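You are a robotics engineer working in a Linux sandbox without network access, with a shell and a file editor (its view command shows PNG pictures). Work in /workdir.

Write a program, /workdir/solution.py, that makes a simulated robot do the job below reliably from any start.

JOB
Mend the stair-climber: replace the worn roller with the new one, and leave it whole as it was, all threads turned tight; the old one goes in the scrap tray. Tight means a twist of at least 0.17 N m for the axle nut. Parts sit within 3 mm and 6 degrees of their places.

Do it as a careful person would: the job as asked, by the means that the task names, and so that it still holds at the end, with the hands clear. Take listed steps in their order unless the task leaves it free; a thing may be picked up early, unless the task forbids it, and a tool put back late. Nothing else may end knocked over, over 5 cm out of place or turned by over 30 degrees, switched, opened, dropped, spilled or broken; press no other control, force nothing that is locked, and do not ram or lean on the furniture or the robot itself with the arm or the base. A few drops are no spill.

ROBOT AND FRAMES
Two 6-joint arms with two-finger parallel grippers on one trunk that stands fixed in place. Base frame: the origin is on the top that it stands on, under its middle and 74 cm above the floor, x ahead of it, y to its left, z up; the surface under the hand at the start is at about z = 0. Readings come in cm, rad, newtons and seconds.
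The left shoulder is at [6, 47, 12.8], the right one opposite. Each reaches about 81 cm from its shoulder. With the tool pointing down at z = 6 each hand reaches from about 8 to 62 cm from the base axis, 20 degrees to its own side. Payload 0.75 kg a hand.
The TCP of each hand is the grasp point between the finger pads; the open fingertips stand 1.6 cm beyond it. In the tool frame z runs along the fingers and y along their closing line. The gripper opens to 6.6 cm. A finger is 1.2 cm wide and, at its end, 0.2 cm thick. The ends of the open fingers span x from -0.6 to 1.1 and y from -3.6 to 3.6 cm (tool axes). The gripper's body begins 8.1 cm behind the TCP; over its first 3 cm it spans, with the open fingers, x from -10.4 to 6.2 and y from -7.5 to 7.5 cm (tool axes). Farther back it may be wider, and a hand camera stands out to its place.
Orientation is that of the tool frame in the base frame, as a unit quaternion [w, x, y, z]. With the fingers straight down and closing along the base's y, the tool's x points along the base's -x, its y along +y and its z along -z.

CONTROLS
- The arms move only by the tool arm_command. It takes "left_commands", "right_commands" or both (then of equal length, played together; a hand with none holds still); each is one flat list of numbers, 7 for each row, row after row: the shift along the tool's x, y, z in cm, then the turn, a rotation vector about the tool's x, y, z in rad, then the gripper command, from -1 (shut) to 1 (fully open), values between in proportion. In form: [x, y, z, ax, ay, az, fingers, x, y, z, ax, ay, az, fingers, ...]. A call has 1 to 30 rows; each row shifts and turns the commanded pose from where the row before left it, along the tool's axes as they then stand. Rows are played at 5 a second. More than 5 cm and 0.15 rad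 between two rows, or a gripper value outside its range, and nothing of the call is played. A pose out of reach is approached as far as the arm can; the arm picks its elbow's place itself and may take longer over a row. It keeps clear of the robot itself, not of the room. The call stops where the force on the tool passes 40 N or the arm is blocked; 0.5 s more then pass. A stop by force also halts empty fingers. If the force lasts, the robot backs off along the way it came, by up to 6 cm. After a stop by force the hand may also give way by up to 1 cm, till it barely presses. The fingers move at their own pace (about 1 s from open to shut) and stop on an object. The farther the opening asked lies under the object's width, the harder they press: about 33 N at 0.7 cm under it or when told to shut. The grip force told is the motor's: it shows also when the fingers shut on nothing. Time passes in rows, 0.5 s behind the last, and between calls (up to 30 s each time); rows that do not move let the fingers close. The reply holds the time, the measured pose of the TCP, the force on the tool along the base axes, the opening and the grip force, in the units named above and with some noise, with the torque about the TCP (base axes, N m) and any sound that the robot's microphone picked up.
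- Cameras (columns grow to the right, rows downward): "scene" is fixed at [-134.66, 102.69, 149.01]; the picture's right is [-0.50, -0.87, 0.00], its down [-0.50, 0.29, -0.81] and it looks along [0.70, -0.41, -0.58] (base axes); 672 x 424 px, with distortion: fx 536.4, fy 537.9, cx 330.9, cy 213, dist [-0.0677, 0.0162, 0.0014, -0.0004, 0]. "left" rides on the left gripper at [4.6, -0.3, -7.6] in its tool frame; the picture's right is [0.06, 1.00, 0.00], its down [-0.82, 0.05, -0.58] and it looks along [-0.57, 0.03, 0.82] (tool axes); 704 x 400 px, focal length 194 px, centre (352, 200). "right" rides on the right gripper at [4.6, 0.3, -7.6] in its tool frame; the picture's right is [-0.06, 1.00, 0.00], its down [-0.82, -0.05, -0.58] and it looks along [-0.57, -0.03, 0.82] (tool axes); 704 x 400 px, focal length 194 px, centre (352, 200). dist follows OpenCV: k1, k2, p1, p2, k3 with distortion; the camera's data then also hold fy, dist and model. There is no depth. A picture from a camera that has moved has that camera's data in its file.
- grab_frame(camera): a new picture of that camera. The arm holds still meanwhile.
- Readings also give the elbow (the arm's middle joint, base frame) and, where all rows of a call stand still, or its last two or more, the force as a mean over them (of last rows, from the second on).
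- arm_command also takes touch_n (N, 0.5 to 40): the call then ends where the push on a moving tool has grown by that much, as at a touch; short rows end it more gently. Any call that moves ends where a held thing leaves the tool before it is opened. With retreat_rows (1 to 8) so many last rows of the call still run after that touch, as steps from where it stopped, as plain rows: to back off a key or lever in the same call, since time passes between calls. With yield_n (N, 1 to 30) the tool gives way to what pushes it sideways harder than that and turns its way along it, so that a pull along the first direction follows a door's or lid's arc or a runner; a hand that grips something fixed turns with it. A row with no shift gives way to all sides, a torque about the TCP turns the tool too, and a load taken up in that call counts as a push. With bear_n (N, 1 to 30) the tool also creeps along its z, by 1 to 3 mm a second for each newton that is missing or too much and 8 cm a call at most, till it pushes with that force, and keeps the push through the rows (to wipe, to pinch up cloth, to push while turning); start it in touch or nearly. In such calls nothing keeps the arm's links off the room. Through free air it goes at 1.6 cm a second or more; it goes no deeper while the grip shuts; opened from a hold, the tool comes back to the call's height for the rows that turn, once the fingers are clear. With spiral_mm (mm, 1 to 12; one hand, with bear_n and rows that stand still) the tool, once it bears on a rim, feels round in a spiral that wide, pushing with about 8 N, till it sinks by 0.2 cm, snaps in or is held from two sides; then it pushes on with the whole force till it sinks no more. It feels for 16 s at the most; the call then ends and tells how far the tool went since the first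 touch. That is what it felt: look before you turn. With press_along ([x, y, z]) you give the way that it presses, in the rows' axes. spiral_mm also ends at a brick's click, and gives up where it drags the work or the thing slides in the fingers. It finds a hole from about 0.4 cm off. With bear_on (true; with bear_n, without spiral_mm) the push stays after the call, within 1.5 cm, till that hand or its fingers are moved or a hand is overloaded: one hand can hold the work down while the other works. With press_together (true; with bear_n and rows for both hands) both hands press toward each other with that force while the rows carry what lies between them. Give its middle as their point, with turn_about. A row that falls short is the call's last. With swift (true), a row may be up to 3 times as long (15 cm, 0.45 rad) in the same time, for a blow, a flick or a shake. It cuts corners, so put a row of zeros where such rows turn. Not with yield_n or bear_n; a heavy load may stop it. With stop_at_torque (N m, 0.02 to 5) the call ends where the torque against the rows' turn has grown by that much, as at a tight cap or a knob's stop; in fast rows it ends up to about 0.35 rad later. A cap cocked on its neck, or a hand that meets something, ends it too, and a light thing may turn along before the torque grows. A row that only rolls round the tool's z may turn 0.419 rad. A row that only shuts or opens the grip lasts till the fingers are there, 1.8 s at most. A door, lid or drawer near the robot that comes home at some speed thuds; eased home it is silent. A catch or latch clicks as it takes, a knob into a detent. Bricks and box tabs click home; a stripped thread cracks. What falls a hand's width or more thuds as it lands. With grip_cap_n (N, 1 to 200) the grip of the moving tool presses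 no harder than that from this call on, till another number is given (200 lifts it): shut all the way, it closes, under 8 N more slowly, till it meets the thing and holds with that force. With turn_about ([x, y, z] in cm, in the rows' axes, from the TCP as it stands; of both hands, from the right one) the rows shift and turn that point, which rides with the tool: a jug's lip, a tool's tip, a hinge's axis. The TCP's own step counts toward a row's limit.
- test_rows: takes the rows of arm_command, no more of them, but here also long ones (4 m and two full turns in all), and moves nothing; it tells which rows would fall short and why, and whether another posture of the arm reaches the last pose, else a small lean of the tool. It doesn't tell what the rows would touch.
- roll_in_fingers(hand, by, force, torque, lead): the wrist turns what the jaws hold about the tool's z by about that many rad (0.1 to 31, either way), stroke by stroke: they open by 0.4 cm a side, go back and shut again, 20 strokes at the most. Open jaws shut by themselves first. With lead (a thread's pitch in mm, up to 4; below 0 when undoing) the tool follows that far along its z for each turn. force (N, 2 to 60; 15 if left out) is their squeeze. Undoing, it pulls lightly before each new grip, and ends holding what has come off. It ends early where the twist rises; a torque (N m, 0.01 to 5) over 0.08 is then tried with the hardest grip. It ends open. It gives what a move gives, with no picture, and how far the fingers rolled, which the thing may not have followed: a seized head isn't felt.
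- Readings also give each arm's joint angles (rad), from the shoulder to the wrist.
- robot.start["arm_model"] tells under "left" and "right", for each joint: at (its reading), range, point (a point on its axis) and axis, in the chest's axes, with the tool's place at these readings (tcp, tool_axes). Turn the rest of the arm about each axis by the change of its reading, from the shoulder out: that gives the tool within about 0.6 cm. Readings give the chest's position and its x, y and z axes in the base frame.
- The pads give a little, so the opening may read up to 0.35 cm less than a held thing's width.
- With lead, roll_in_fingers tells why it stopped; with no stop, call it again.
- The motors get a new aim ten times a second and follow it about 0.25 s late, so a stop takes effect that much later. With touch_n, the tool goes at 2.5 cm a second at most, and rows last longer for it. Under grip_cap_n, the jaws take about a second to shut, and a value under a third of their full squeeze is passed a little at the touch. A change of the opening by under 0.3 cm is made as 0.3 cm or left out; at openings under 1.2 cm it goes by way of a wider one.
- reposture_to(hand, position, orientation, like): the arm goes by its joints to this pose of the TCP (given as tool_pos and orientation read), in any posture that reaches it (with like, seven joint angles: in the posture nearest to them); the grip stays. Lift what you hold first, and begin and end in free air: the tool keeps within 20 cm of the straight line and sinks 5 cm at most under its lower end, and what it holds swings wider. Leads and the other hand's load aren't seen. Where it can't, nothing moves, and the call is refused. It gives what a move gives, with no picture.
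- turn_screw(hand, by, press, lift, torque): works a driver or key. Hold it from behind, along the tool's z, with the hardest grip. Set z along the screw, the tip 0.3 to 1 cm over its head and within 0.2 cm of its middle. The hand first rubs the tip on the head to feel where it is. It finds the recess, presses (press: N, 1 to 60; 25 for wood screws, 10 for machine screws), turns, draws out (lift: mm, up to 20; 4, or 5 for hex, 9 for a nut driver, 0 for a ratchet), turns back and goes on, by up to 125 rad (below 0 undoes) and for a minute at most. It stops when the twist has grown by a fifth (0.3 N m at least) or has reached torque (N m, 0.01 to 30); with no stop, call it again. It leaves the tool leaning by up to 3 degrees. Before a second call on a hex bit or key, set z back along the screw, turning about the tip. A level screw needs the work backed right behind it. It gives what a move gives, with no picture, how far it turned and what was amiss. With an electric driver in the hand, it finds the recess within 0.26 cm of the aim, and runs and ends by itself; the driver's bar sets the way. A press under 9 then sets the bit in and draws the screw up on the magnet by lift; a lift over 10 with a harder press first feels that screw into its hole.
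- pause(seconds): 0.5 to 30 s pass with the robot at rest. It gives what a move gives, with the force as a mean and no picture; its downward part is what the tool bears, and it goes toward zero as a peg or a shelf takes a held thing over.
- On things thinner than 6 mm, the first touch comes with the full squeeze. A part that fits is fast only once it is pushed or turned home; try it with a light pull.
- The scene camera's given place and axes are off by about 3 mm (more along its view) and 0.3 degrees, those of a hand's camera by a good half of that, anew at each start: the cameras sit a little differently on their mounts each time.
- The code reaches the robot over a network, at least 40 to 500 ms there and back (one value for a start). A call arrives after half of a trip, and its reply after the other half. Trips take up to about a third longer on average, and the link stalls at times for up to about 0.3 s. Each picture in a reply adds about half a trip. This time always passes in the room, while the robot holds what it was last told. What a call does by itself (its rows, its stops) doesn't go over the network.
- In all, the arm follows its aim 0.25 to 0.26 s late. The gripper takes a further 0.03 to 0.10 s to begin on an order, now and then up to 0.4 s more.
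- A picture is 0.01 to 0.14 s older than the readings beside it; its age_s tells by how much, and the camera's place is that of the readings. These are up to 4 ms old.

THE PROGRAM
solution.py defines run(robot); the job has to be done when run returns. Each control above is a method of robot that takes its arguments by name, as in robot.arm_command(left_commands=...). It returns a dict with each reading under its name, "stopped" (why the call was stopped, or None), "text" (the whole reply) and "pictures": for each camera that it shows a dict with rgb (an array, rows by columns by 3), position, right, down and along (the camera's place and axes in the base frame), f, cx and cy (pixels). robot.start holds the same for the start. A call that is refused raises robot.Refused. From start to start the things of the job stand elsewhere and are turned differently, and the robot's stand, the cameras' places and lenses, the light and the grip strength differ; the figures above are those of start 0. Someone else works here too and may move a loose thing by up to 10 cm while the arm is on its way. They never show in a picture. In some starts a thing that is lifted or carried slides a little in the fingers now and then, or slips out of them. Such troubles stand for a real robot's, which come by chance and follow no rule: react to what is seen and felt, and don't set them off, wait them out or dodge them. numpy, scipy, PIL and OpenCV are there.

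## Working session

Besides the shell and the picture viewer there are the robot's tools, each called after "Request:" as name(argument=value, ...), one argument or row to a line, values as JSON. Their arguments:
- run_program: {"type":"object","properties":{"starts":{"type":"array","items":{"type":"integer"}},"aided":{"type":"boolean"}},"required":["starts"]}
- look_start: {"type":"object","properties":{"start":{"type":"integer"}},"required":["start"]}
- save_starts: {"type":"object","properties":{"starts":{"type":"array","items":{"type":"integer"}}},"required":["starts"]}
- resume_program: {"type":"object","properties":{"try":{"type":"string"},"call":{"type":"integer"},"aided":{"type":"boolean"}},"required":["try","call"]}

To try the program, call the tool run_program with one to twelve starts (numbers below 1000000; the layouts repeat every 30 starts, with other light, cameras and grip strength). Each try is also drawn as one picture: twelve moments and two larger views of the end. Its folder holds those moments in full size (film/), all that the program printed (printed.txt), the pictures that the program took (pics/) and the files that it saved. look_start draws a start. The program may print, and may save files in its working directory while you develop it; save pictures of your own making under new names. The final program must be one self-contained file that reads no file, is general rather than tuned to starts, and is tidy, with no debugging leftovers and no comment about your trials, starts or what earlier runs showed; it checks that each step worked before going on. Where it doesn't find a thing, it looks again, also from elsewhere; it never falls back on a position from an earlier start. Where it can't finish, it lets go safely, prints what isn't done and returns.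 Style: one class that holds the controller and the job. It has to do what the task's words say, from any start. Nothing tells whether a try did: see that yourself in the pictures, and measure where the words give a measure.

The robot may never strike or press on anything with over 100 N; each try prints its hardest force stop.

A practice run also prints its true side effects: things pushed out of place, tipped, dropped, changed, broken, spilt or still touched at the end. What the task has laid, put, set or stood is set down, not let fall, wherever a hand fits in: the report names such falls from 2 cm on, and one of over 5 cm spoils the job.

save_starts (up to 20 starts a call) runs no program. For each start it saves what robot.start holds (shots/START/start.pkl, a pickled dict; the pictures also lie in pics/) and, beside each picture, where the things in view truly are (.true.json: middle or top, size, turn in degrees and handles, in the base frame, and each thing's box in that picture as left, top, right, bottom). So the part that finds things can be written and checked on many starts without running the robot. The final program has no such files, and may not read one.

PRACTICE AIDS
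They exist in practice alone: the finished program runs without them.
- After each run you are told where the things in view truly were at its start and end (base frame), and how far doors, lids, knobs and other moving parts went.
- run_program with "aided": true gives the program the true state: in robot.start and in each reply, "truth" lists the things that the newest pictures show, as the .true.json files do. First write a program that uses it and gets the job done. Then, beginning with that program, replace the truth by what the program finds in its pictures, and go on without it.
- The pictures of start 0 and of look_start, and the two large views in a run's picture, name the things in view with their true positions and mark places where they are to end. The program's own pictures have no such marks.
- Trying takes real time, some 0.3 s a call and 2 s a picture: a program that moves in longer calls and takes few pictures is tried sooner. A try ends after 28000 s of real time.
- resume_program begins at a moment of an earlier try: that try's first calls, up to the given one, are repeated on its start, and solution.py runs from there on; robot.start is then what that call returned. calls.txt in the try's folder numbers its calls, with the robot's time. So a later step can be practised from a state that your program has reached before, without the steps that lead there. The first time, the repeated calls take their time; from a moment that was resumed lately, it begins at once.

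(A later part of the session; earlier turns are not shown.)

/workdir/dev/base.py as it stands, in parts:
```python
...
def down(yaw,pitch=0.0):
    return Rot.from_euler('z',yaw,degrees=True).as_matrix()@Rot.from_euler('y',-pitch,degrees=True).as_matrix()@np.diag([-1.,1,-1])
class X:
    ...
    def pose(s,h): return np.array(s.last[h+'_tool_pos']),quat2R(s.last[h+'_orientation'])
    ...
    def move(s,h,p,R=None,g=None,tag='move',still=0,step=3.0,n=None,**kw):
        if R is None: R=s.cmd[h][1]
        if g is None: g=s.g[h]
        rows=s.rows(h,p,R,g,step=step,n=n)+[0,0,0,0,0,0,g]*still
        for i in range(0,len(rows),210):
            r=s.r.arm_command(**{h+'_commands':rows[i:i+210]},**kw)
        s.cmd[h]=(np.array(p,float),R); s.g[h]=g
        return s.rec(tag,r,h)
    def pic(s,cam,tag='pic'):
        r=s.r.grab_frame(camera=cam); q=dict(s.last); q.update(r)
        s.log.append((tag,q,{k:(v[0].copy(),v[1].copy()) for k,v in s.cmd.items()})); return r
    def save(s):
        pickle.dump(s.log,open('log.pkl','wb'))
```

```bash
cd /workdir; ls runs/004_start0 runs/004_start0/pics; sed -n 21,90p runs/004_start0/printed.txt | cut -c1-170; cat > dev/mont.py <<'E'
import sys
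from PIL import Image
# usage: mont.py out cols scale files...
out,cols,sc=sys.argv[1],int(sys.argv[2]),float(sys.argv[3]); fs=sys.argv[4:]
W,H=int(704*sc),int(424*sc)
im=Image.new('RGB',(W*cols,H*((len(fs)+cols-1)//cols)))
for k,f in enumerate(fs):
    a=Image.open(f).convert('RGB'); a=a.resize((int(a.width*sc),int(a.height*sc)),Image.LANCZOS)
    im.paste(a,(W*(k%cols),H*(k//cols)))
im.save(out)
E
python3 dev/mont.py m.png 2 1.3 $(ls runs/004_start0/pics/*right.png | tail -n 7 | sed 3d)
```

```text
runs/004_start0:
calls.txt
film
film.png
log.pkl
pics
printed.txt
solution.py

runs/004_start0/pics:
000_left.json
000_left.png
000_right.json
000_right.png
000_scene.json
000_scene.png
007_right.json
007_right.png
011_right.json
011_right.png
012_scene.json
012_scene.png
066_right.json
066_right.png
069_right.json
069_right.png
071_right.json
071_right.png
074_right.json
074_right.png
076_right.json
076_right.png
chest position: [0.0, -0.02, 12.8]
chest axes: [[1.0, 0.0, 0.0], [0.0, 1.0, 0.0], [0.0, 0.0, 1.0]]
1.1645987033843994
zero t 2.6 pos [ 22.24 -23.69  26.72] d [ 0.24  0.31 -0.28] dR [-0.9  0.1  0.1] F [6.1, 8.1, 3.3] T [0.1, -0.01, 0.03] w 6.6 0.1 None []
zero t 3.5 pos [ 22.23 -23.7   26.72] d [ 0.23  0.3  -0.28] dR [-0.9  0.1  0.1] F [5.6, 5.8, 4.0] T [0.07, 0.01, 0.07] w 6.6 0.0 None []
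zero t 4.4 pos [ 22.22 -23.71  26.72] d [ 0.22  0.29 -0.28] dR [-0.9  0.1  0.1] F [5.7, 6.1, 3.0] T [0.12, -0.05, 0.07] w 6.6 0.2 None []
move t 7.1 pos [ 16.51 -10.38  19.99] d [ 0.01 -0.38 -0.01] dR [-0.5 -0.4 -0.6] F [-1.9, -10.0, -2.6] T [-0.25, 0.11, -0.04] w 6.6 0.1 None []
taken dict_keys(['stopped', 'text', 'taken', 'truth', 'pictures'])
0.9494657516479492
zero t 8.2 pos [ 16.51 -10.3   19.99] d [ 0.01 -0.3  -0.01] dR [-0.5 -0.5 -0.4] F [-2.1, -8.9, -2.5] T [-0.19, 0.14, -0.01] w 6.6 0.0 None []
zero t 9.1 pos [ 16.51 -10.28  20.  ] d [ 0.01 -0.28  0.  ] dR [-0.5 -0.5 -0.4] F [-2.3, -8.5, -2.1] T [-0.19, 0.16, -0.02] w 6.6 0.0 None []
move t 10.2 pos [ 16.58 -10.02  15.44] d [ 0.08 -0.02  0.44] dR [ 0.1 -0.7 -0.3] F [0.6, 0.6, 4.6] T [-0.19, 0.1, -0.04] w 6.6 0.0 None []
(0.1, 0, 0) t 11.6 pos [ 16.61 -10.03  15.3 ] d [ 0.01 -0.03  0.3 ] dR [ 0.2 -0.7 -0.3] F [-0.8, -1.1, 3.3] T [-0.08, 0.08, -0.03] w 6.6 0.1 None []
(0.1, 0, 0) t 12.5 pos [ 16.72 -10.06  15.23] d [ 0.02 -0.06  0.23] dR [ 0.1 -0.7 -0.1] F [-0.8, -3.9, 2.0] T [-0.09, 0.06, -0.04] w 6.6 0.1 None []
(0.1, 0, 0) t 13.4 pos [ 16.73 -10.07  15.21] d [-0.07 -0.07  0.21] dR [ 0.  -0.6 -0.1] F [-0.6, -2.8, 1.4] T [-0.07, 0.06, -0.02] w 6.6 0.0 None []
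(0.1, 0, 0) t 14.2 pos [ 16.86 -10.09  15.21] d [-0.04 -0.09  0.21] dR [ 0.  -0.6 -0.1] F [-1.4, -3.4, 0.6] T [0.01, 0.05, -0.02] w 6.6 0.1 None []
(0.1, 0, 0) t 15.1 pos [ 16.99 -10.12  15.12] d [-0.01 -0.12  0.12] dR [-0.1 -0.6 -0.1] F [-2.0, -6.3, 0.0] T [0.01, 0.04, -0.01] w 6.6 0.0 None []
(0.1, 0, 0) t 16.0 pos [ 17.   -10.12  15.11] d [-0.1  -0.12  0.11] dR [-0.1 -0.6 -0.1] F [-2.2, -5.9, -0.3] T [-0.02, 0.04, -0.02] w 6.6 0.0 None []
(-0.1, 0, 0) t 16.9 pos [ 17.01 -10.11  15.11] d [ 0.01 -0.11  0.11] dR [-0.1 -0.6 -0.1] F [-1.6, -3.8, -0.3] T [0.0, 0.04, -0.01] w 6.6 0.0 None []
(-0.1, 0, 0) t 17.7 pos [ 17.01 -10.11  15.11] d [ 0.11 -0.11  0.11] dR [-0.1 -0.6 -0.1] F [-0.9, -5.4, -0.9] T [0.07, 0.04, 0.01] w 6.6 0.1 None []
(-0.1, 0, 0) t 18.6 pos [ 16.93 -10.08  15.11] d [ 0.13 -0.08  0.11] dR [-0.1 -0.6 -0.1] F [-0.2, -3.9, 0.4] T [-0.03, 0.05, 0.02] w 6.6 0.2 None []
(-0.1, 0, 0) t 19.5 pos [ 16.84 -10.03  15.09] d [ 0.14 -0.03  0.09] dR [-0.1 -0.6 -0.1] F [-0.7, -4.3, -0.9] T [0.19, -0.02, 0.0] w 6.6 0.1 None []
(-0.1, 0, 0) t 20.4 pos [ 16.73 -10.01  15.11] d [ 0.13 -0.01  0.11] dR [-0.1 -0.6 -0.1] F [1.2, 0.3, 3.3] T [-0.05, 0.06, -0.01] w 6.6 0.1 None []
(-0.1, 0, 0) t 21.3 pos [ 16.73 -10.02  15.1 ] d [ 0.23 -0.02  0.1 ] dR [-0.2 -0.6 -0.1] F [0.4, 0.9, 1.7] T [-0.08, 0.09, 0.0] w 6.6 0.0 None []
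(-0.1, 0, 0) t 22.1 pos [ 16.63 -10.01  15.06] d [ 0.23 -0.01  0.06] dR [-0.2 -0.6 -0.3] F [1.8, 1.6, 2.7] T [-0.13, 0.07, 0.01] w 6.6 0.1 None []
(-0.1, 0, 0) t 23.0 pos [16.5  -9.99 15.06] d [0.2  0.01 0.06] dR [-0.2 -0.6 -0.3] F [0.8, 0.2, 0.7] T [0.03, 0.04, 0.0] w 6.6 0.1 None []
(0, 0.1, 0) t 23.9 pos [16.41 -9.96 15.04] d [ 0.11 -0.06  0.04] dR [-0.2 -0.6 -0.3] F [-0.2, -3.1, 0.7] T [0.06, 0.01, 0.01] w 6.6 0.1 None []
(0, 0.1, 0) t 24.8 pos [16.4  -9.95 15.04] d [ 0.1  -0.15  0.04] dR [-0.2 -0.6 -0.3] F [-2.0, -4.6, -1.6] T [0.06, -0.01, 0.0] w 6.6 0.2 None []
(0, 0.1, 0) t 25.7 pos [16.37 -9.92 15.02] d [ 0.07 -0.22  0.02] dR [-0.2 -0.6 -0.3] F [-2.7, -10.2, -2.5] T [0.19, -0.03, -0.03] w 6.6 0.1 None []
(0, 0.1, 0) t 26.6 pos [16.38 -9.84 15.03] d [ 0.08 -0.24  0.03] dR [-0.2 -0.6 -0.3] F [-2.7, -10.1, -2.5] T [0.2, -0.02, 0.03] w 6.6 0.1 None []
(0, 0.1, 0) t 27.4 pos [16.39 -9.76 14.95] d [ 0.09 -0.26 -0.05] dR [-0.2 -0.6 -0.3] F [-2.7, -9.7, -2.7] T [0.19, -0.02, 0.03] w 6.6 0.0 None []
(0, 0.1, 0) t 28.3 pos [16.34 -9.67 15.03] d [ 0.04 -0.27  0.03] dR [-0.2 -0.6 -0.1] F [-1.5, -10.0, -2.6] T [0.27, -0.05, 0.03] w 6.6 0.0 None []
(0, -0.1, 0) t 29.2 pos [16.33 -9.61 15.04] d [ 0.03 -0.11  0.04] dR [-0.2 -0.6 -0.1] F [-2.3, -10.1, -4.0] T [0.24, -0.01, -0.01] w 6.6 0.1 None []
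(0, -0.1, 0) t 30.1 pos [16.33 -9.61 15.05] d [ 0.03 -0.01  0.05] dR [-0.2 -0.6 -0.1] F [-0.6, -0.7, 0.9] T [0.02, 0.08, 0.02] w 6.6 0.1 None []
(0, -0.1, 0) t 31.0 pos [16.33 -9.61 15.04] d [0.03 0.09 0.04] dR [-0.2 -0.6 -0.1] F [1.3, -1.1, 1.4] T [0.03, 0.01, 0.0] w 6.6 0.1 None []
(0, -0.1, 0) t 31.9 pos [16.33 -9.62 15.02] d [0.03 0.18 0.02] dR [-0.3 -0.6 -0.1] F [0.4, 2.2, 1.9] T [0.07, 0.02, -0.02] w 6.6 0.1 None []
(0, -0.1, 0) t 32.8 pos [16.29 -9.77 14.84] d [-0.01  0.13 -0.16] dR [-0.5 -0.4 -0.1] F [1.2, 6.2, 3.0] T [-0.1, 0.07, -0.01] w 6.6 0.1 None []
(0, -0.1, 0) t 33.6 pos [16.26 -9.89 14.71] d [-0.04  0.11 -0.29] dR [-0.8 -0.5 -0.3] F [1.1, 5.9, 2.4] T [-0.19, 0.11, -0.01] w 6.6 0.1 None []
(0, -0.1, 0) t 34.5 pos [16.24 -9.97 14.62] d [-0.06  0.13 -0.38] dR [-1.  -0.4 -0.3] F [1.7, 7.1, 1.7] T [-0.25, 0.09, -0.04] w 6.6 0.0 None []
(0, -0.1, 0) t 35.4 pos [ 16.25 -10.15  14.44] d [-0.05  0.05 -0.56] dR [-1.3 -0.4 -0.3] F [1.7, 8.6, 1.8] T [-0.19, 0.1, -0.04] w 6.6 0.1 None []
(0, 0, 0.1) t 36.3 pos [ 16.26 -10.17  14.43] d [-0.04  0.03 -0.67] dR [-1.3 -0.4 -0.3] F [1.9, 6.4, 1.3] T [-0.11, 0.06, -0.03] w 6.6 0.0 None []
(0, 0, 0.1) t 37.2 pos [ 16.28 -10.18  14.44] d [-0.02  0.02 -0.76] dR [-1.3 -0.4 -0.3] F [0.3, 5.0, -0.9] T [0.12, -0.03, -0.04] w 6.6 0.1 None []
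(0, 0, 0.1) t 38.0 pos [ 16.3  -10.22  14.42] d [ 0.   -0.02 -0.88] dR [-1.4 -0.3 -0.3] F [-0.1, 3.5, -3.1] T [0.26, -0.09, 0.02] w 6.6 0.0 None []
(0, 0, 0.1) t 38.9 pos [ 16.29 -10.3   14.46] d [-0.01 -0.1  -0.94] dR [-1.5 -0.3 -0.3] F [0.3, 1.1, -5.0] T [0.25, -0.04, -0.03] w 6.6 0.1 None []
(0, 0, 0.1) t 39.8 pos [ 16.25 -10.37  14.5 ] d [-0.05 -0.17 -1.  ] dR [-1.7 -0.3 -0.2] F [-0.7, -1.5, -4.8] T [0.25, -0.06, -0.02] w 6.6 0.1 None []
(0, 0, 0.1) t 40.7 pos [ 16.29 -10.33  14.59] d [-0.01 -0.13 -1.01] dR [-1.7 -0.3 -0.1] F [-1.0, -2.3, -5.7] T [0.28, -0.07, -0.03] w 6.6 0.1 None []
(0, 0, 0.1) t 41.6 pos [ 16.26 -10.31  14.72] d [-0.04 -0.11 -0.98] dR [-1.7 -0.3 -0.1] F [-1.2, -1.0, -4.8] T [0.25, -0.04, 0.0] w 6.6 0.0 None []
(0, 0, 0.1) t 42.5 pos [ 16.26 -10.33  14.76] d [-0.04 -0.13 -1.04] dR [-1.7 -0.3 -0.3] F [0.1, 1.0, -5.9] T [0.23, -0.05, 0.02] w 6.6 0.0 None []
(0, 0, -0.1) t 43.4 pos [ 16.29 -10.31  14.76] d [-0.01 -0.11 -0.94] dR [-1.7 -0.3 -0.3] F [-0.3, 1.0, -3.7] T [0.21, -0.05, -0.03] w 6.6 0.1 None []
(0, 0, -0.1) t 44.2 pos [ 16.3  -10.31  14.78] d [ 0.   -0.11 -0.82] dR [-1.7 -0.3 -0.3] F [0.2, 3.8, -2.2] T [-0.07, 0.0, 0.0] w 6.6 0.0 None []
(0, 0, -0.1) t 45.1 pos [ 16.3  -10.25  14.81] d [ 0.   -0.05 -0.69] dR [-1.4 -0.4 -0.3] F [2.1, 5.8, 0.9] T [-0.22, 0.09, 0.0] w 6.6 0.0 None []
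(0, 0, -0.1) t 46.0 pos [ 16.33 -10.22  14.81] d [ 0.03 -0.02 -0.59] dR [-1.4 -0.3 -0.3] F [1.2, 5.6, 1.8] T [-0.26, 0.11, -0.04] w 6.6 0.0 None []
(0, 0, -0.1) t 46.9 pos [ 16.4  -10.19  14.78] d [ 0.1   0.01 -0.52] dR [-1.1 -0.4 -0.1] F [2.5, 8.5, 2.2] T [-0.25, 0.07, 0.02] w 6.6 0.0 None []
(0, 0, -0.1) t 47.8 pos [ 16.4  -10.2   14.77] d [ 0.1   0.   -0.43] dR [-1.1 -0.4 -0.1] F [2.2, 8.1, 2.4] T [-0.21, 0.08, -0.03] w 6.6 0.1 None []
(0, 0, -0.1) t 48.7 pos [ 16.42 -10.15  14.74] d [ 0.12  0.05 -0.36] dR [-1.  -0.4 -0.3] F [1.8, 7.5, 2.4] T [-0.24, 0.08, -0.05] w 6.6 0.0 None []
(0, 0, -0.1) t 49.5 pos [ 16.39 -10.1   14.74] d [ 0.09  0.1  -0.26] dR [-0.7 -0.6 -0.3] F [2.1, 6.2, 2.4] T [-0.29, 0.13, 0.0] w 6.6 0.0 None []
(0, 0, -0.1) t 50.4 pos [ 16.39 -10.17  14.62] d [ 0.09  0.03 -0.28] dR [-0.9 -0.5 -0.3] F [1.4, 7.2, 3.4] T [-0.23, 0.06, -0.05] w 6.6 0.1 None []
(0, 0, -0.1) t 51.3 pos [ 16.41 -10.2   14.49] d [ 0.11  0.   -0.31] dR [-0.9 -0.5 -0.3] F [1.9, 6.6, 2.9] T [-0.24, 0.1, -0.06] w 6.6 0.1 None []
move t 53.5 pos [ 16.56 -10.17  14.46] d [ 0.06 -0.17 -0.54] dR [-0.8 -0.5  0.4] F [-1.7, -3.4, -1.5] T [-0.03, 0.01, 0.0] w 6.6 0.0 None []
move t 56.8 pos [ 16.63 -10.18  14.68] d [ 0.13 -0.18 -0.32] dR [-0.9 -0.6 -0.3] F [-1.0, -4.9, -3.1] T [0.25, -0.01, 0.01] w 6.6 0.0 None []
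move t 59.2 pos [ 16.61 -10.15  14.7 ] d [ 0.11 -0.15 -0.3 ] dR [-0.8 -0.5  0.2] F [-1.6, -2.7, -1.1] T [0.05, -0.04, 0.01] w 3.3 0.1 None []
move t 61.5 pos [ 16.6  -10.11  14.73] d [ 0.1  -0.11 -0.27] dR [-0.7 -0.4  0.2] F [-1.4, -2.0, -1.3] T [0.04, -0.05, 0.04] w 0.0 25.9 None []
```

View /workdir/m.png

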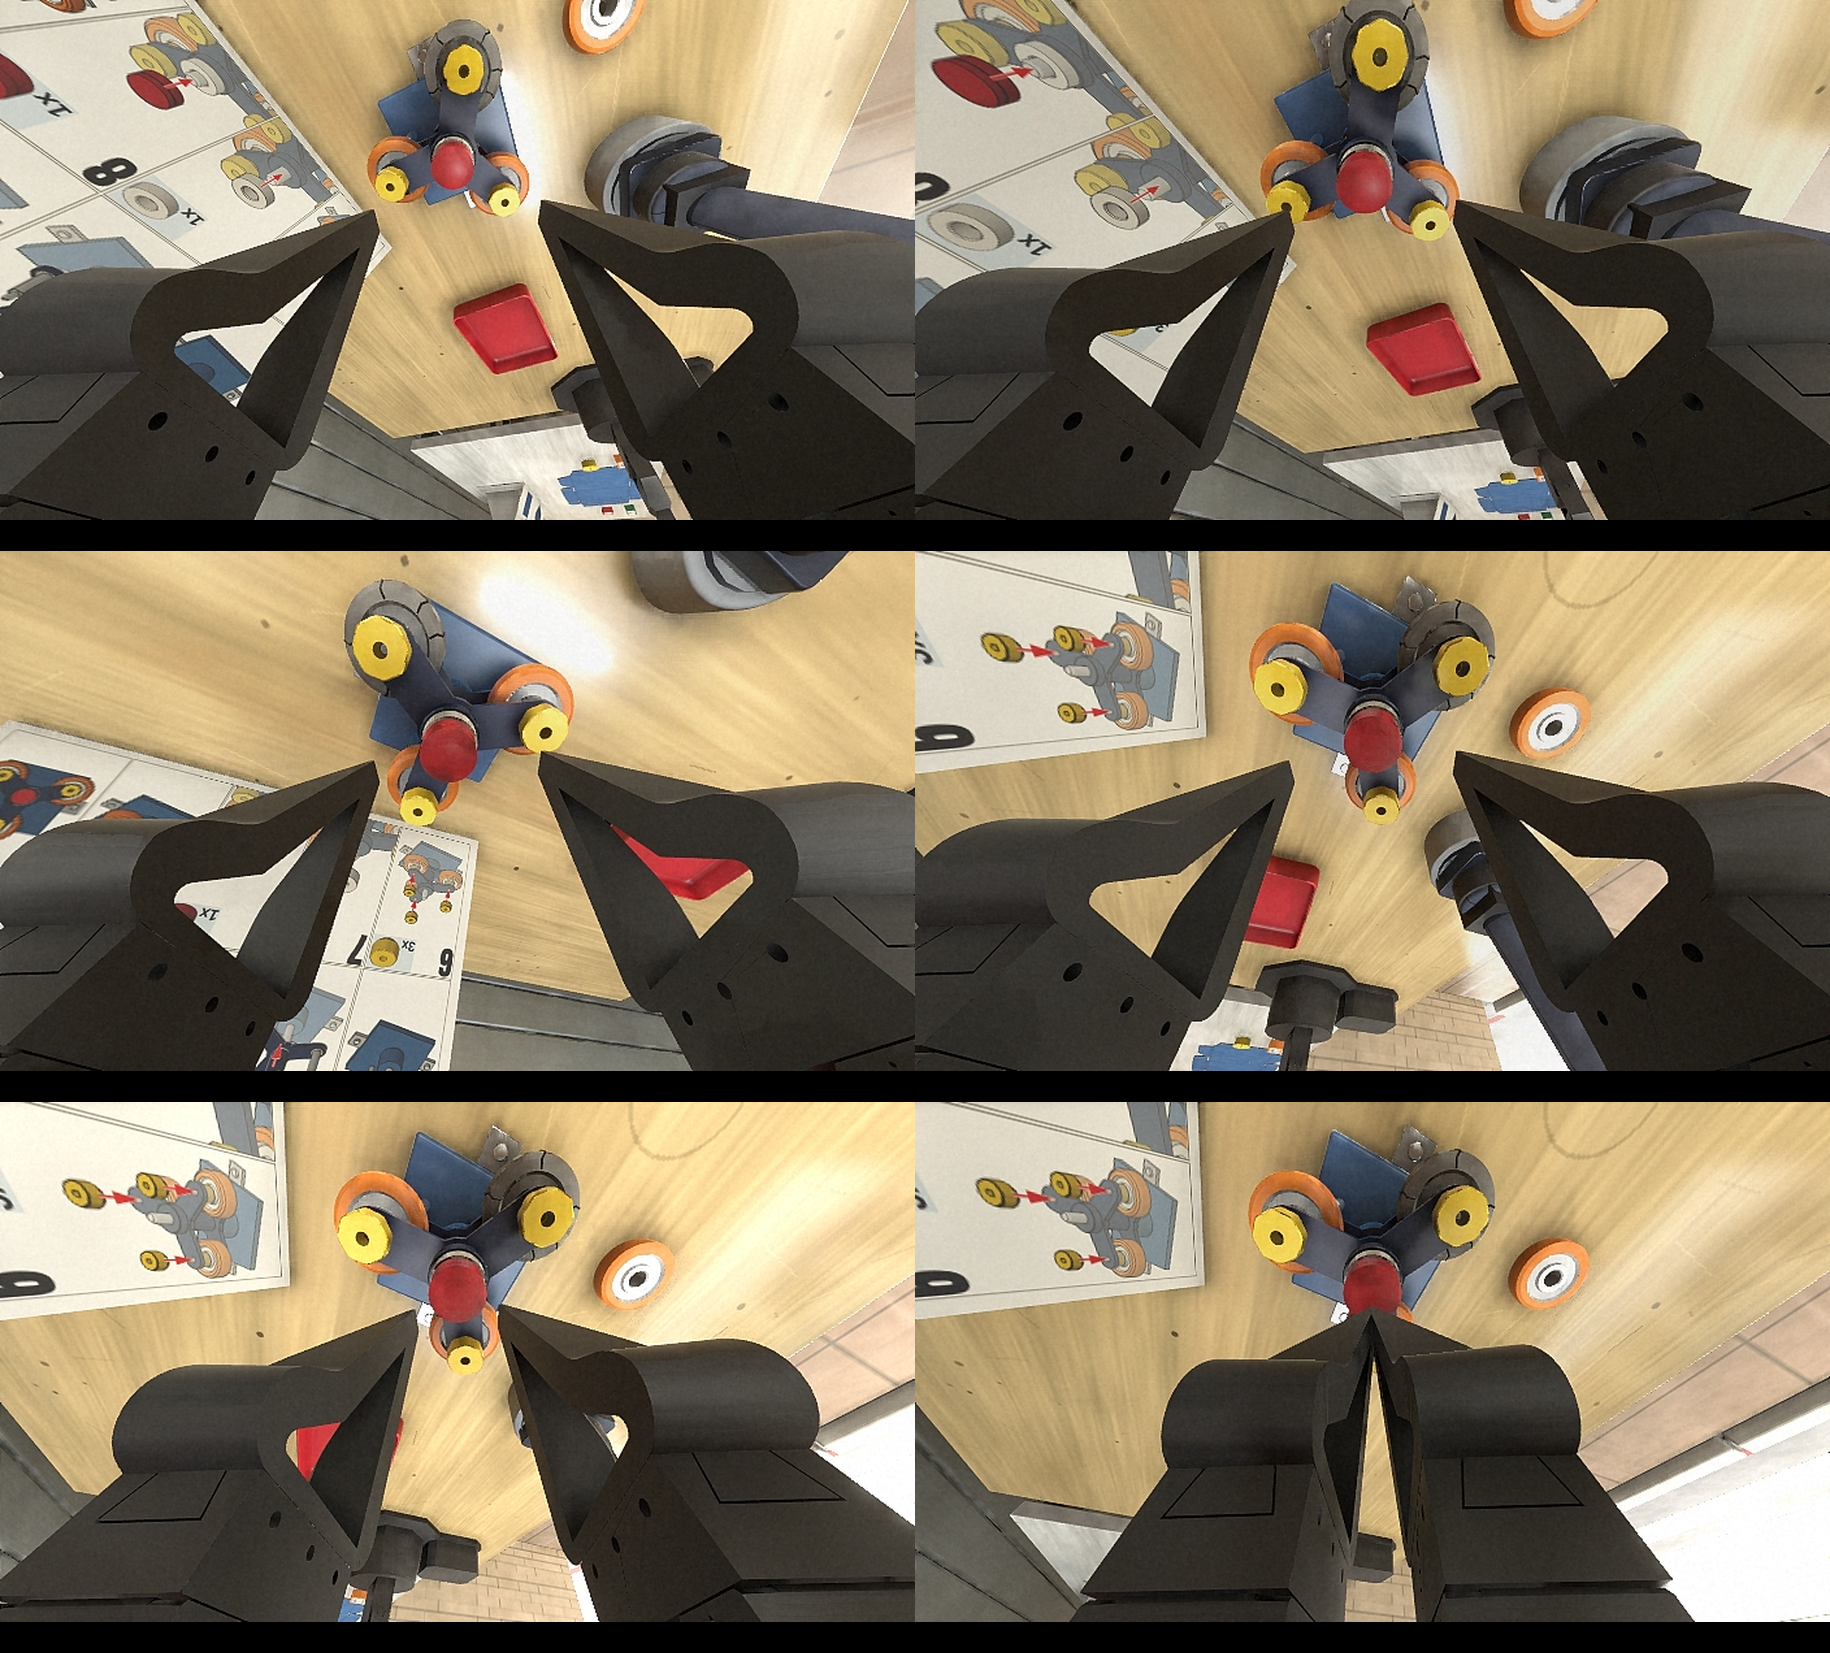

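```bash
cd /workdir; cat > dev/kin.py <<'E'
import numpy as np
from scipy.spatial.transform import Rotation as Rot
J6=[0,1,3,4,5,6]
class Kin:
    def __init__(s,start,h):
        m=start['arm_model'][h]
        A=np.array(start['chest axes']).T; o=np.array(start['chest position'])
        s.at=np.array(m['at'])[J6]; s.pt=(np.array(m['point'])[J6])@A.T+o; s.ax=np.array(m['axis'])[J6]@A.T
        s.ax/=np.linalg.norm(s.ax,axis=1)[:,None]
        s.p0=A@np.array(m['tcp'])+o; s.R0=Rot.from_matrix(A@np.array(m['tool_axes']).T).as_matrix()
    def fk(s,q,jac=False):
        R=np.eye(3);t=np.zeros(3);P=[];W=[]
        for i in range(6):
            P.append(R@s.pt[i]+t);W.append(R@s.ax[i])
            Q=Rot.from_rotvec(s.ax[i]*(q[i]-s.at[i])).as_matrix()
            t=t+R@(s.pt[i]-Q@s.pt[i]);R=R@Q
        p=R@s.p0+t;R=R@s.R0
        if not jac: return p,R
        J=np.array([np.r_[np.cross(w,p-o),w] for o,w in zip(P,W)]).T
        return p,R,J
    def ik(s,p,R,q):
        q=np.array(q,float)
        for _ in range(30):
            a,A,J=s.fk(q,True)
            e=np.r_[p-a,Rot.from_matrix(R@A.T).as_rotvec()]
            d=np.linalg.solve(J,e); q+=d*min(1,0.3/max(1e-9,abs(d).max()))
            if abs(d).max()<1e-7:break
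        return q
E
python3 - <<'E'
import sys,pickle,numpy as np
sys.path.insert(0,'dev')
from kin import *; from base import *
np.set_printoptions(linewidth=200,suppress=True,precision=2)
st=pickle.load(open('shots/0/start.pkl','rb')); K=Kin(st,'right')
L=pickle.load(open('runs/004_start0/log.pkl','rb'))
for k,(tag,r,c) in enumerate(L):
    if tag=='pic':continue
    q=np.array(r['right_joint angles'])[J6]; p,R=K.fk(q)
    qc=K.ik(*c['right'],q)
    if k<12 or k%2==0: print(tag.ljust(13),np.round(q*1000).astype(int),np.round((qc-q)*1000).astype(int), p-r['right_tool_pos'])
print(L[-1][1]['pictures']['right'].keys(), L[-1][1]['pictures']['right']['position'], L[-1][1]['truth'][:3])
from PIL import Image
im=Image.new('RGB',(1800,1000))
im.paste(Image.open('runs/004_start0/pics/069_right.png').crop((250,10,460,230)).resize((210*4,220*4),Image.LANCZOS),(0,0))
im.paste(Image.open('runs/004_start0/pics/071_right.png').crop((250,0,520,230)).resize((270*4,230*4),Image.LANCZOS),(800,0))
im.save('m.png')
E
```

```text
move          [ 962 -232 1693   -3 1695  962] [  1 -20   9   4  -2   0] [-0.01  0.01 -0.03]
zero          [ 967 -234 1693   -7 1695  963] [ -4 -18   9   8  -2  -1] [-0.01 -0.04  0.02]
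zero          [ 967 -234 1695   -7 1695  963] [ -4 -18   7   8  -2  -1] [-0.02 -0.05 -0.04]
zero          [ 967 -234 1695   -7 1695  963] [ -4 -18   7   8  -2  -1] [-0.01 -0.04 -0.04]
move          [1297   80 1567  -10 1503   14] [ -3   8 -12  10  -4 -12] [-0.03 -0.04 -0.02]
zero          [1297   82 1564  -10 1503   14] [ -3   6  -9  10  -4 -12] [-0.   -0.04 -0.  ]
zero          [1297   82 1564  -10 1503   14] [ -3   6  -9  10  -4 -12] [-0.   -0.06 -0.01]
move          [1297  106 1688  -10 1344   12] [ -3   8   3  10  -7 -10] [-0.01 -0.06 -0.05]
(0.1, 0, 0)   [1297  106 1689  -10 1339   10] [ -5   9   1  10  -1 -11] [-0.02  0.02  0.06]
(0.1, 0, 0)   [1293  108 1689  -10 1339    7] [ -4   7   0  10  -1 -10] [0.02 0.01 0.06]
(0.1, 0, 0)   [1290  108 1689  -10 1339    2] [ -6   9  -2  10   0 -10] [-0.01  0.01  0.08]
(0.1, 0, 0)   [1286  112 1689  -10 1339   -2] [ -7   7  -5  10   0 -11] [0.   0.   0.02]
(-0.1, 0, 0)  [1286  112 1689  -10 1339   -2] [-2  5 -2 10  0 -6] [-0.01 -0.01  0.02]
(-0.1, 0, 0)  [1292  112 1689  -10 1339    3] [-3  3  0 10 -1 -6] [-0.06 -0.02  0.04]
(-0.1, 0, 0)  [1295  113 1689  -10 1339    7] [-1  1  2 10 -2 -5] [-0.06  0.   -0.01]
(-0.1, 0, 0)  [1300  113 1691  -10 1339   12] [-1 -1  3 10 -2 -5] [-0.03 -0.03 -0.03]
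(0, 0.1, 0)   [1302  113 1691  -10 1339   16] [-1  5 -6 10  0 -8] [-0.   -0.05 -0.01]
(0, 0.1, 0)   [1304  117 1686  -10 1339   17] [-2  7 -9 10  2 -8] [-0.02  0.   -0.  ]
(0, 0.1, 0)   [1306  120 1681  -10 1340   19] [ -3  10 -12  10   3  -8] [-0.02 -0.03  0.03]
(0, -0.1, 0)  [1307  124 1677  -12 1342   19] [ -5   0   0  12  -1 -10] [ 0.01 -0.02 -0.03]
(0, -0.1, 0)  [1307  124 1677  -12 1342   19] [ -6  -6   8  12  -3 -11] [ 0.01 -0.01 -0.  ]
(0, -0.1, 0)  [1307  124 1688  -12 1342   19] [ -8 -12   6  12  -5 -12] [ 0.   -0.02 -0.01]
(0, -0.1, 0)  [1306  122 1698  -12 1340   17] [ -8 -16   4  12  -5 -12] [-0.01 -0.    0.05]
(0, 0, 0.1)   [1304  122 1700  -12 1340   17] [ -6 -18  -3  12   1 -12] [ 0.02 -0.04 -0.01]
(0, 0, 0.1)   [1304  122 1700  -12 1346   17] [ -6 -19  -8  12   2 -12] [-0.03 -0.04 -0.03]
(0, 0, 0.1)   [1304  120 1696  -12 1353   17] [ -6 -19  -9  12   1 -12] [-0.03 -0.04  0.04]
(0, 0, 0.1)   [1304  120 1691  -12 1358   17] [ -6 -20  -9  12   3 -12] [ 0.01 -0.01  0.01]
(0, 0, -0.1)  [1304  120 1689  -12 1358   17] [ -6 -19  -2  12  -4 -12] [-0.02  0.02  0.05]
(0, 0, -0.1)  [1302  119 1691  -12 1353   16] [ -4 -16   1  12  -5 -11] [ 0.03 -0.04 -0.  ]
(0, 0, -0.1)  [1302  119 1693  -12 1349   14] [ -4 -15   4  12  -8  -9] [-0.03 -0.04 -0.02]
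(0, 0, -0.1)  [1302  119 1695  -12 1340   14] [ -4 -13   7  12  -5  -9] [ 0.01 -0.02 -0.05]
(0, 0, -0.1)  [1302  119 1703  -12 1333   14] [ -4 -12   3  12  -4  -9] [-0.03  0.01 -0.03]
move          [1299  119 1703  -10 1330  770] [ -5  -5 -12  11   7  -1] [-0.09  0.01 -0.  ]
move          [1297  119 1696  -14 1339 -791] [ -2  -5  -5  13  -2 -10] [-0.01 -0.01 -0.02]
move          [1297  119 1696  -12 1339 -799] [-2 -5 -5 11 -2 -2] [-0.02 -0.03 -0.04]
move          [1295  119 1695  -10 1339 -799] [ 0 -5 -4  9 -2 -2] [ 0.03 -0.05 -0.04]
dict_keys(['position', 'right', 'down', 'along', 'f', 'cx', 'cy', 'age_s', 'rgb']) [ 18.67 -14.24  22.47] [{'name': 'inner star plate', 'centre': [17.8, -10.0, 5.4], 'size': [11.6, 10.4, 4.8], 'yaw': -90.0, 'tilt': 0, 'foot_top_z': [3.0, 7.8]}, {'name': 'trolley roller', 'centre': [21.7, -10.0, 4.7], 'size': [5.6, 5.5, 2.0], 'yaw': -90.0, 'tilt': 0, 'foot_top_z': [3.7, 5.7]}, {'name': 'trolley roller', 'centre': [13.9, -5.5, 4.7], 'size': [5.6, 5.5, 2.0], 'yaw': -90.0, 'tilt': 0, 'foot_top_z': [3.7, 5.7]}]
```

View /workdir/m.png

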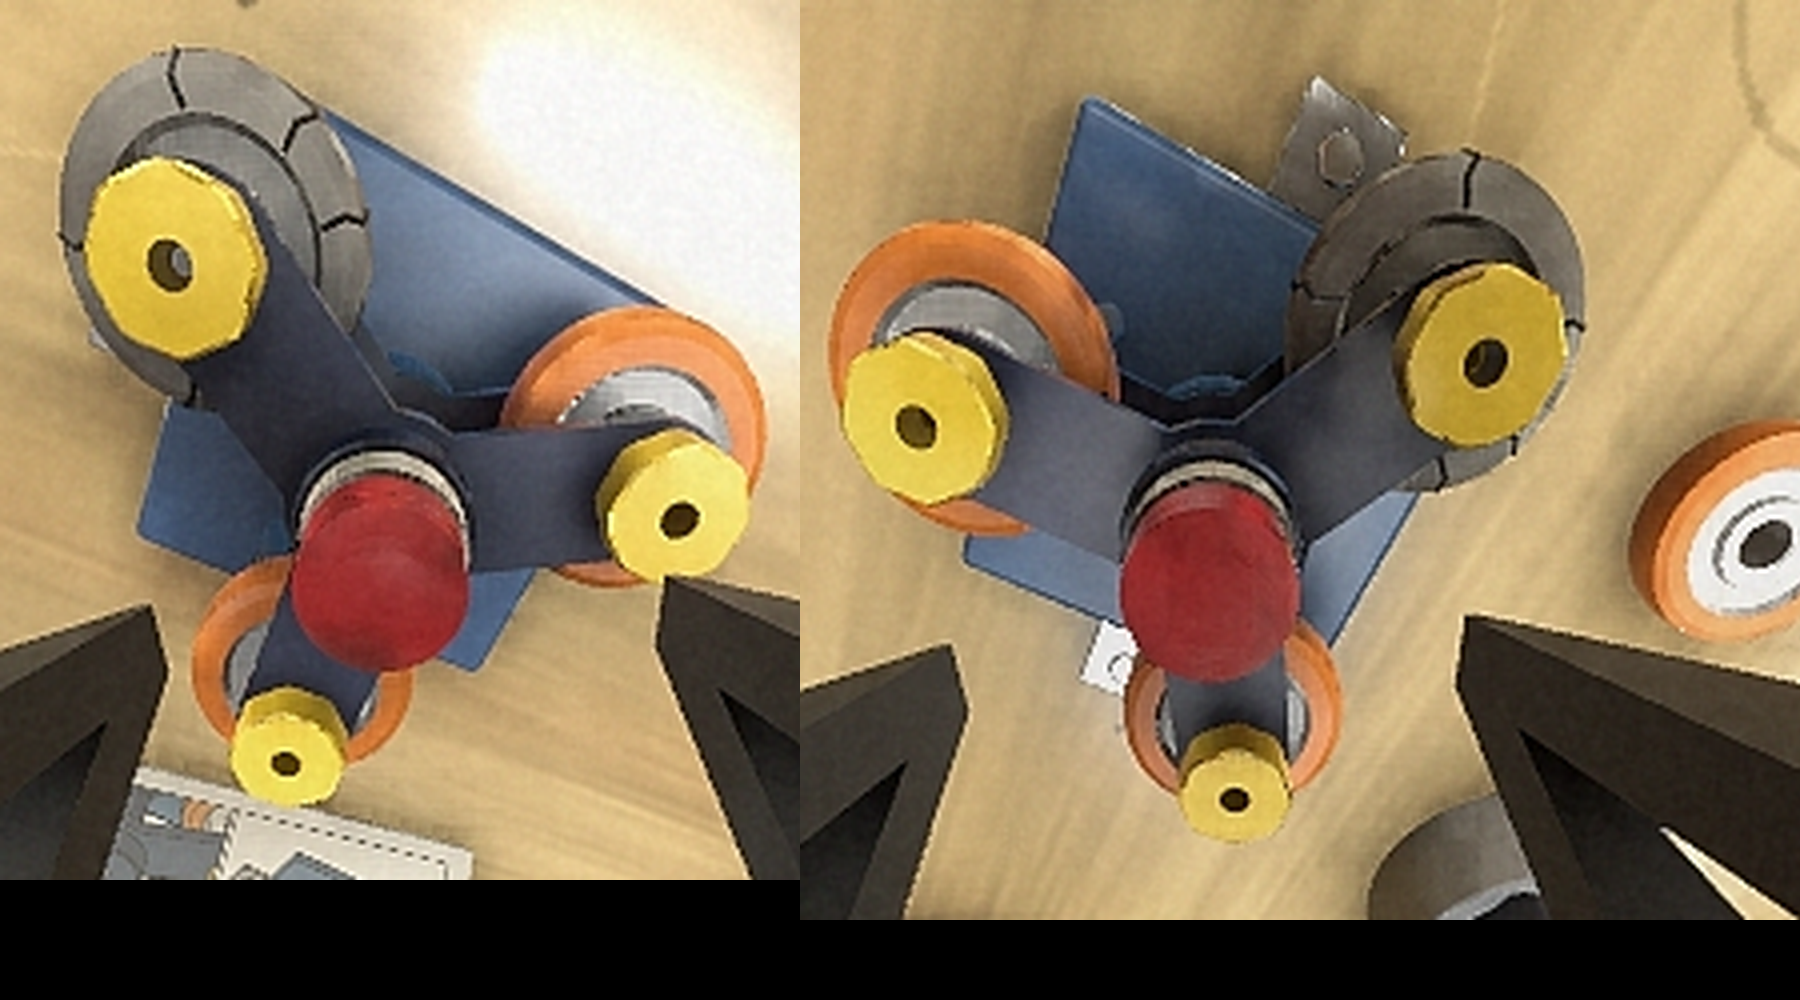

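```bash
cd /workdir; cat > dev/e2.py <<'E'
DIR=np.array([1,1,1,1,-1,1.])
class Y(X):
    def __init__(s,robot):
        super().__init__(robot); s.K={h:Kin(robot.start,h) for h in('left','right')}
        s.b={h:np.array([2,8,3,10,-6,0])*1e-3 for h in('left','right')}
    def q(s,h): return np.array(s.last[h+'_joint angles'])[J6]
    def path(s,h,pts,g=None,still=0,tag='path',**kw):
        if g is None:g=s.g[h]
        rows=[]
        for p,R,n in pts:
            rows+=s.rows(h,p,R,g,n=n); s.cmd[h]=(np.array(p,float),R)
        rows+=[0,0,0,0,0,0,g]*still; s.g[h]=g
        for i in range(0,len(rows),210): r=s.r.arm_command(**{h+'_commands':rows[i:i+210]},**kw)
        s.last=r; s.log.append((tag,r,{k:(v[0].copy(),v[1].copy()) for k,v in s.cmd.items()}))
        return r
    def appr(s,h,p,R,it=3):
        K=s.K[h]; qt=K.ik(np.array(p,float),R,s.q(h))
        for i in range(it):
            qc=qt+s.b[h]
            qa=K.ik(np.array(p,float)+[0,0,1.8],R,qt)+s.b[h]-np.array([20,0,0,35,0,35])*1e-3
            s.path(h,[(*K.fk(qa),None),(*K.fk(qa),1),(*K.fk(qc),4)],still=2,tag='appr')
            e=qt-s.q(h); s.b[h]+=e*(0.8)
            print('  e',np.round(e*1e3).astype(int),'b',np.round(s.b[h]*1e3).astype(int),'p',np.round(s.pose(h)[0]-p,2),s.last['stopped'])
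def run(robot):
    x=Y(robot); h='right'; t0=time.time()
    T={t['name']:t for t in robot.start['truth']}
    H=np.array(T['hub cap']['centre']); H[2]=0
    p,R=x.cmd['left']; x.move('left',[p[0]-2,p[1],33]); x.move('left',[22,36,30],down(-30))
    p,R=x.cmd[h]; x.move(h,[p[0]-2,p[1],33]); x.move(h,[19,-22,28],down(55)); x.pic(h); x.pic('scene'); x.pic('left')
    x.move(h,[20,-30,22],down(50)); x.pic(h)
    x.move(h,H+[0,0,20],down(74)); x.pic(h)
    x.appr(h,H+[0,0,15],down(74)); x.pic(h)
    for k,(d,y) in enumerate([((5.2,0),90),((-2.6,4.5),74),((-2.6,-4.5),60)]):
        x.appr(h,H+[d[0],d[1],14.5],down(y),it=2); x.pic(h)
    x.appr(h,H+[0,0,15],down(20),it=1); x.pic(h)
    x.appr(h,H+[0,0,15],down(130),it=1); x.pic(h)
    x.move(h,H+[0,-16,15],down(74)); x.appr(h,H+[0,-16,7],down(74),it=2); x.pic(h)
    x.move(h,x.cmd[h][0],g=0,still=3); x.pic(h)
    x.move(h,x.cmd[h][0],g=-0.7,still=3); x.pic(h)
    print('real',time.time()-t0)
    x.save()
E
cat dev/base.py dev/kin.py dev/e2.py > solution.py
```

```text
(no output)
```

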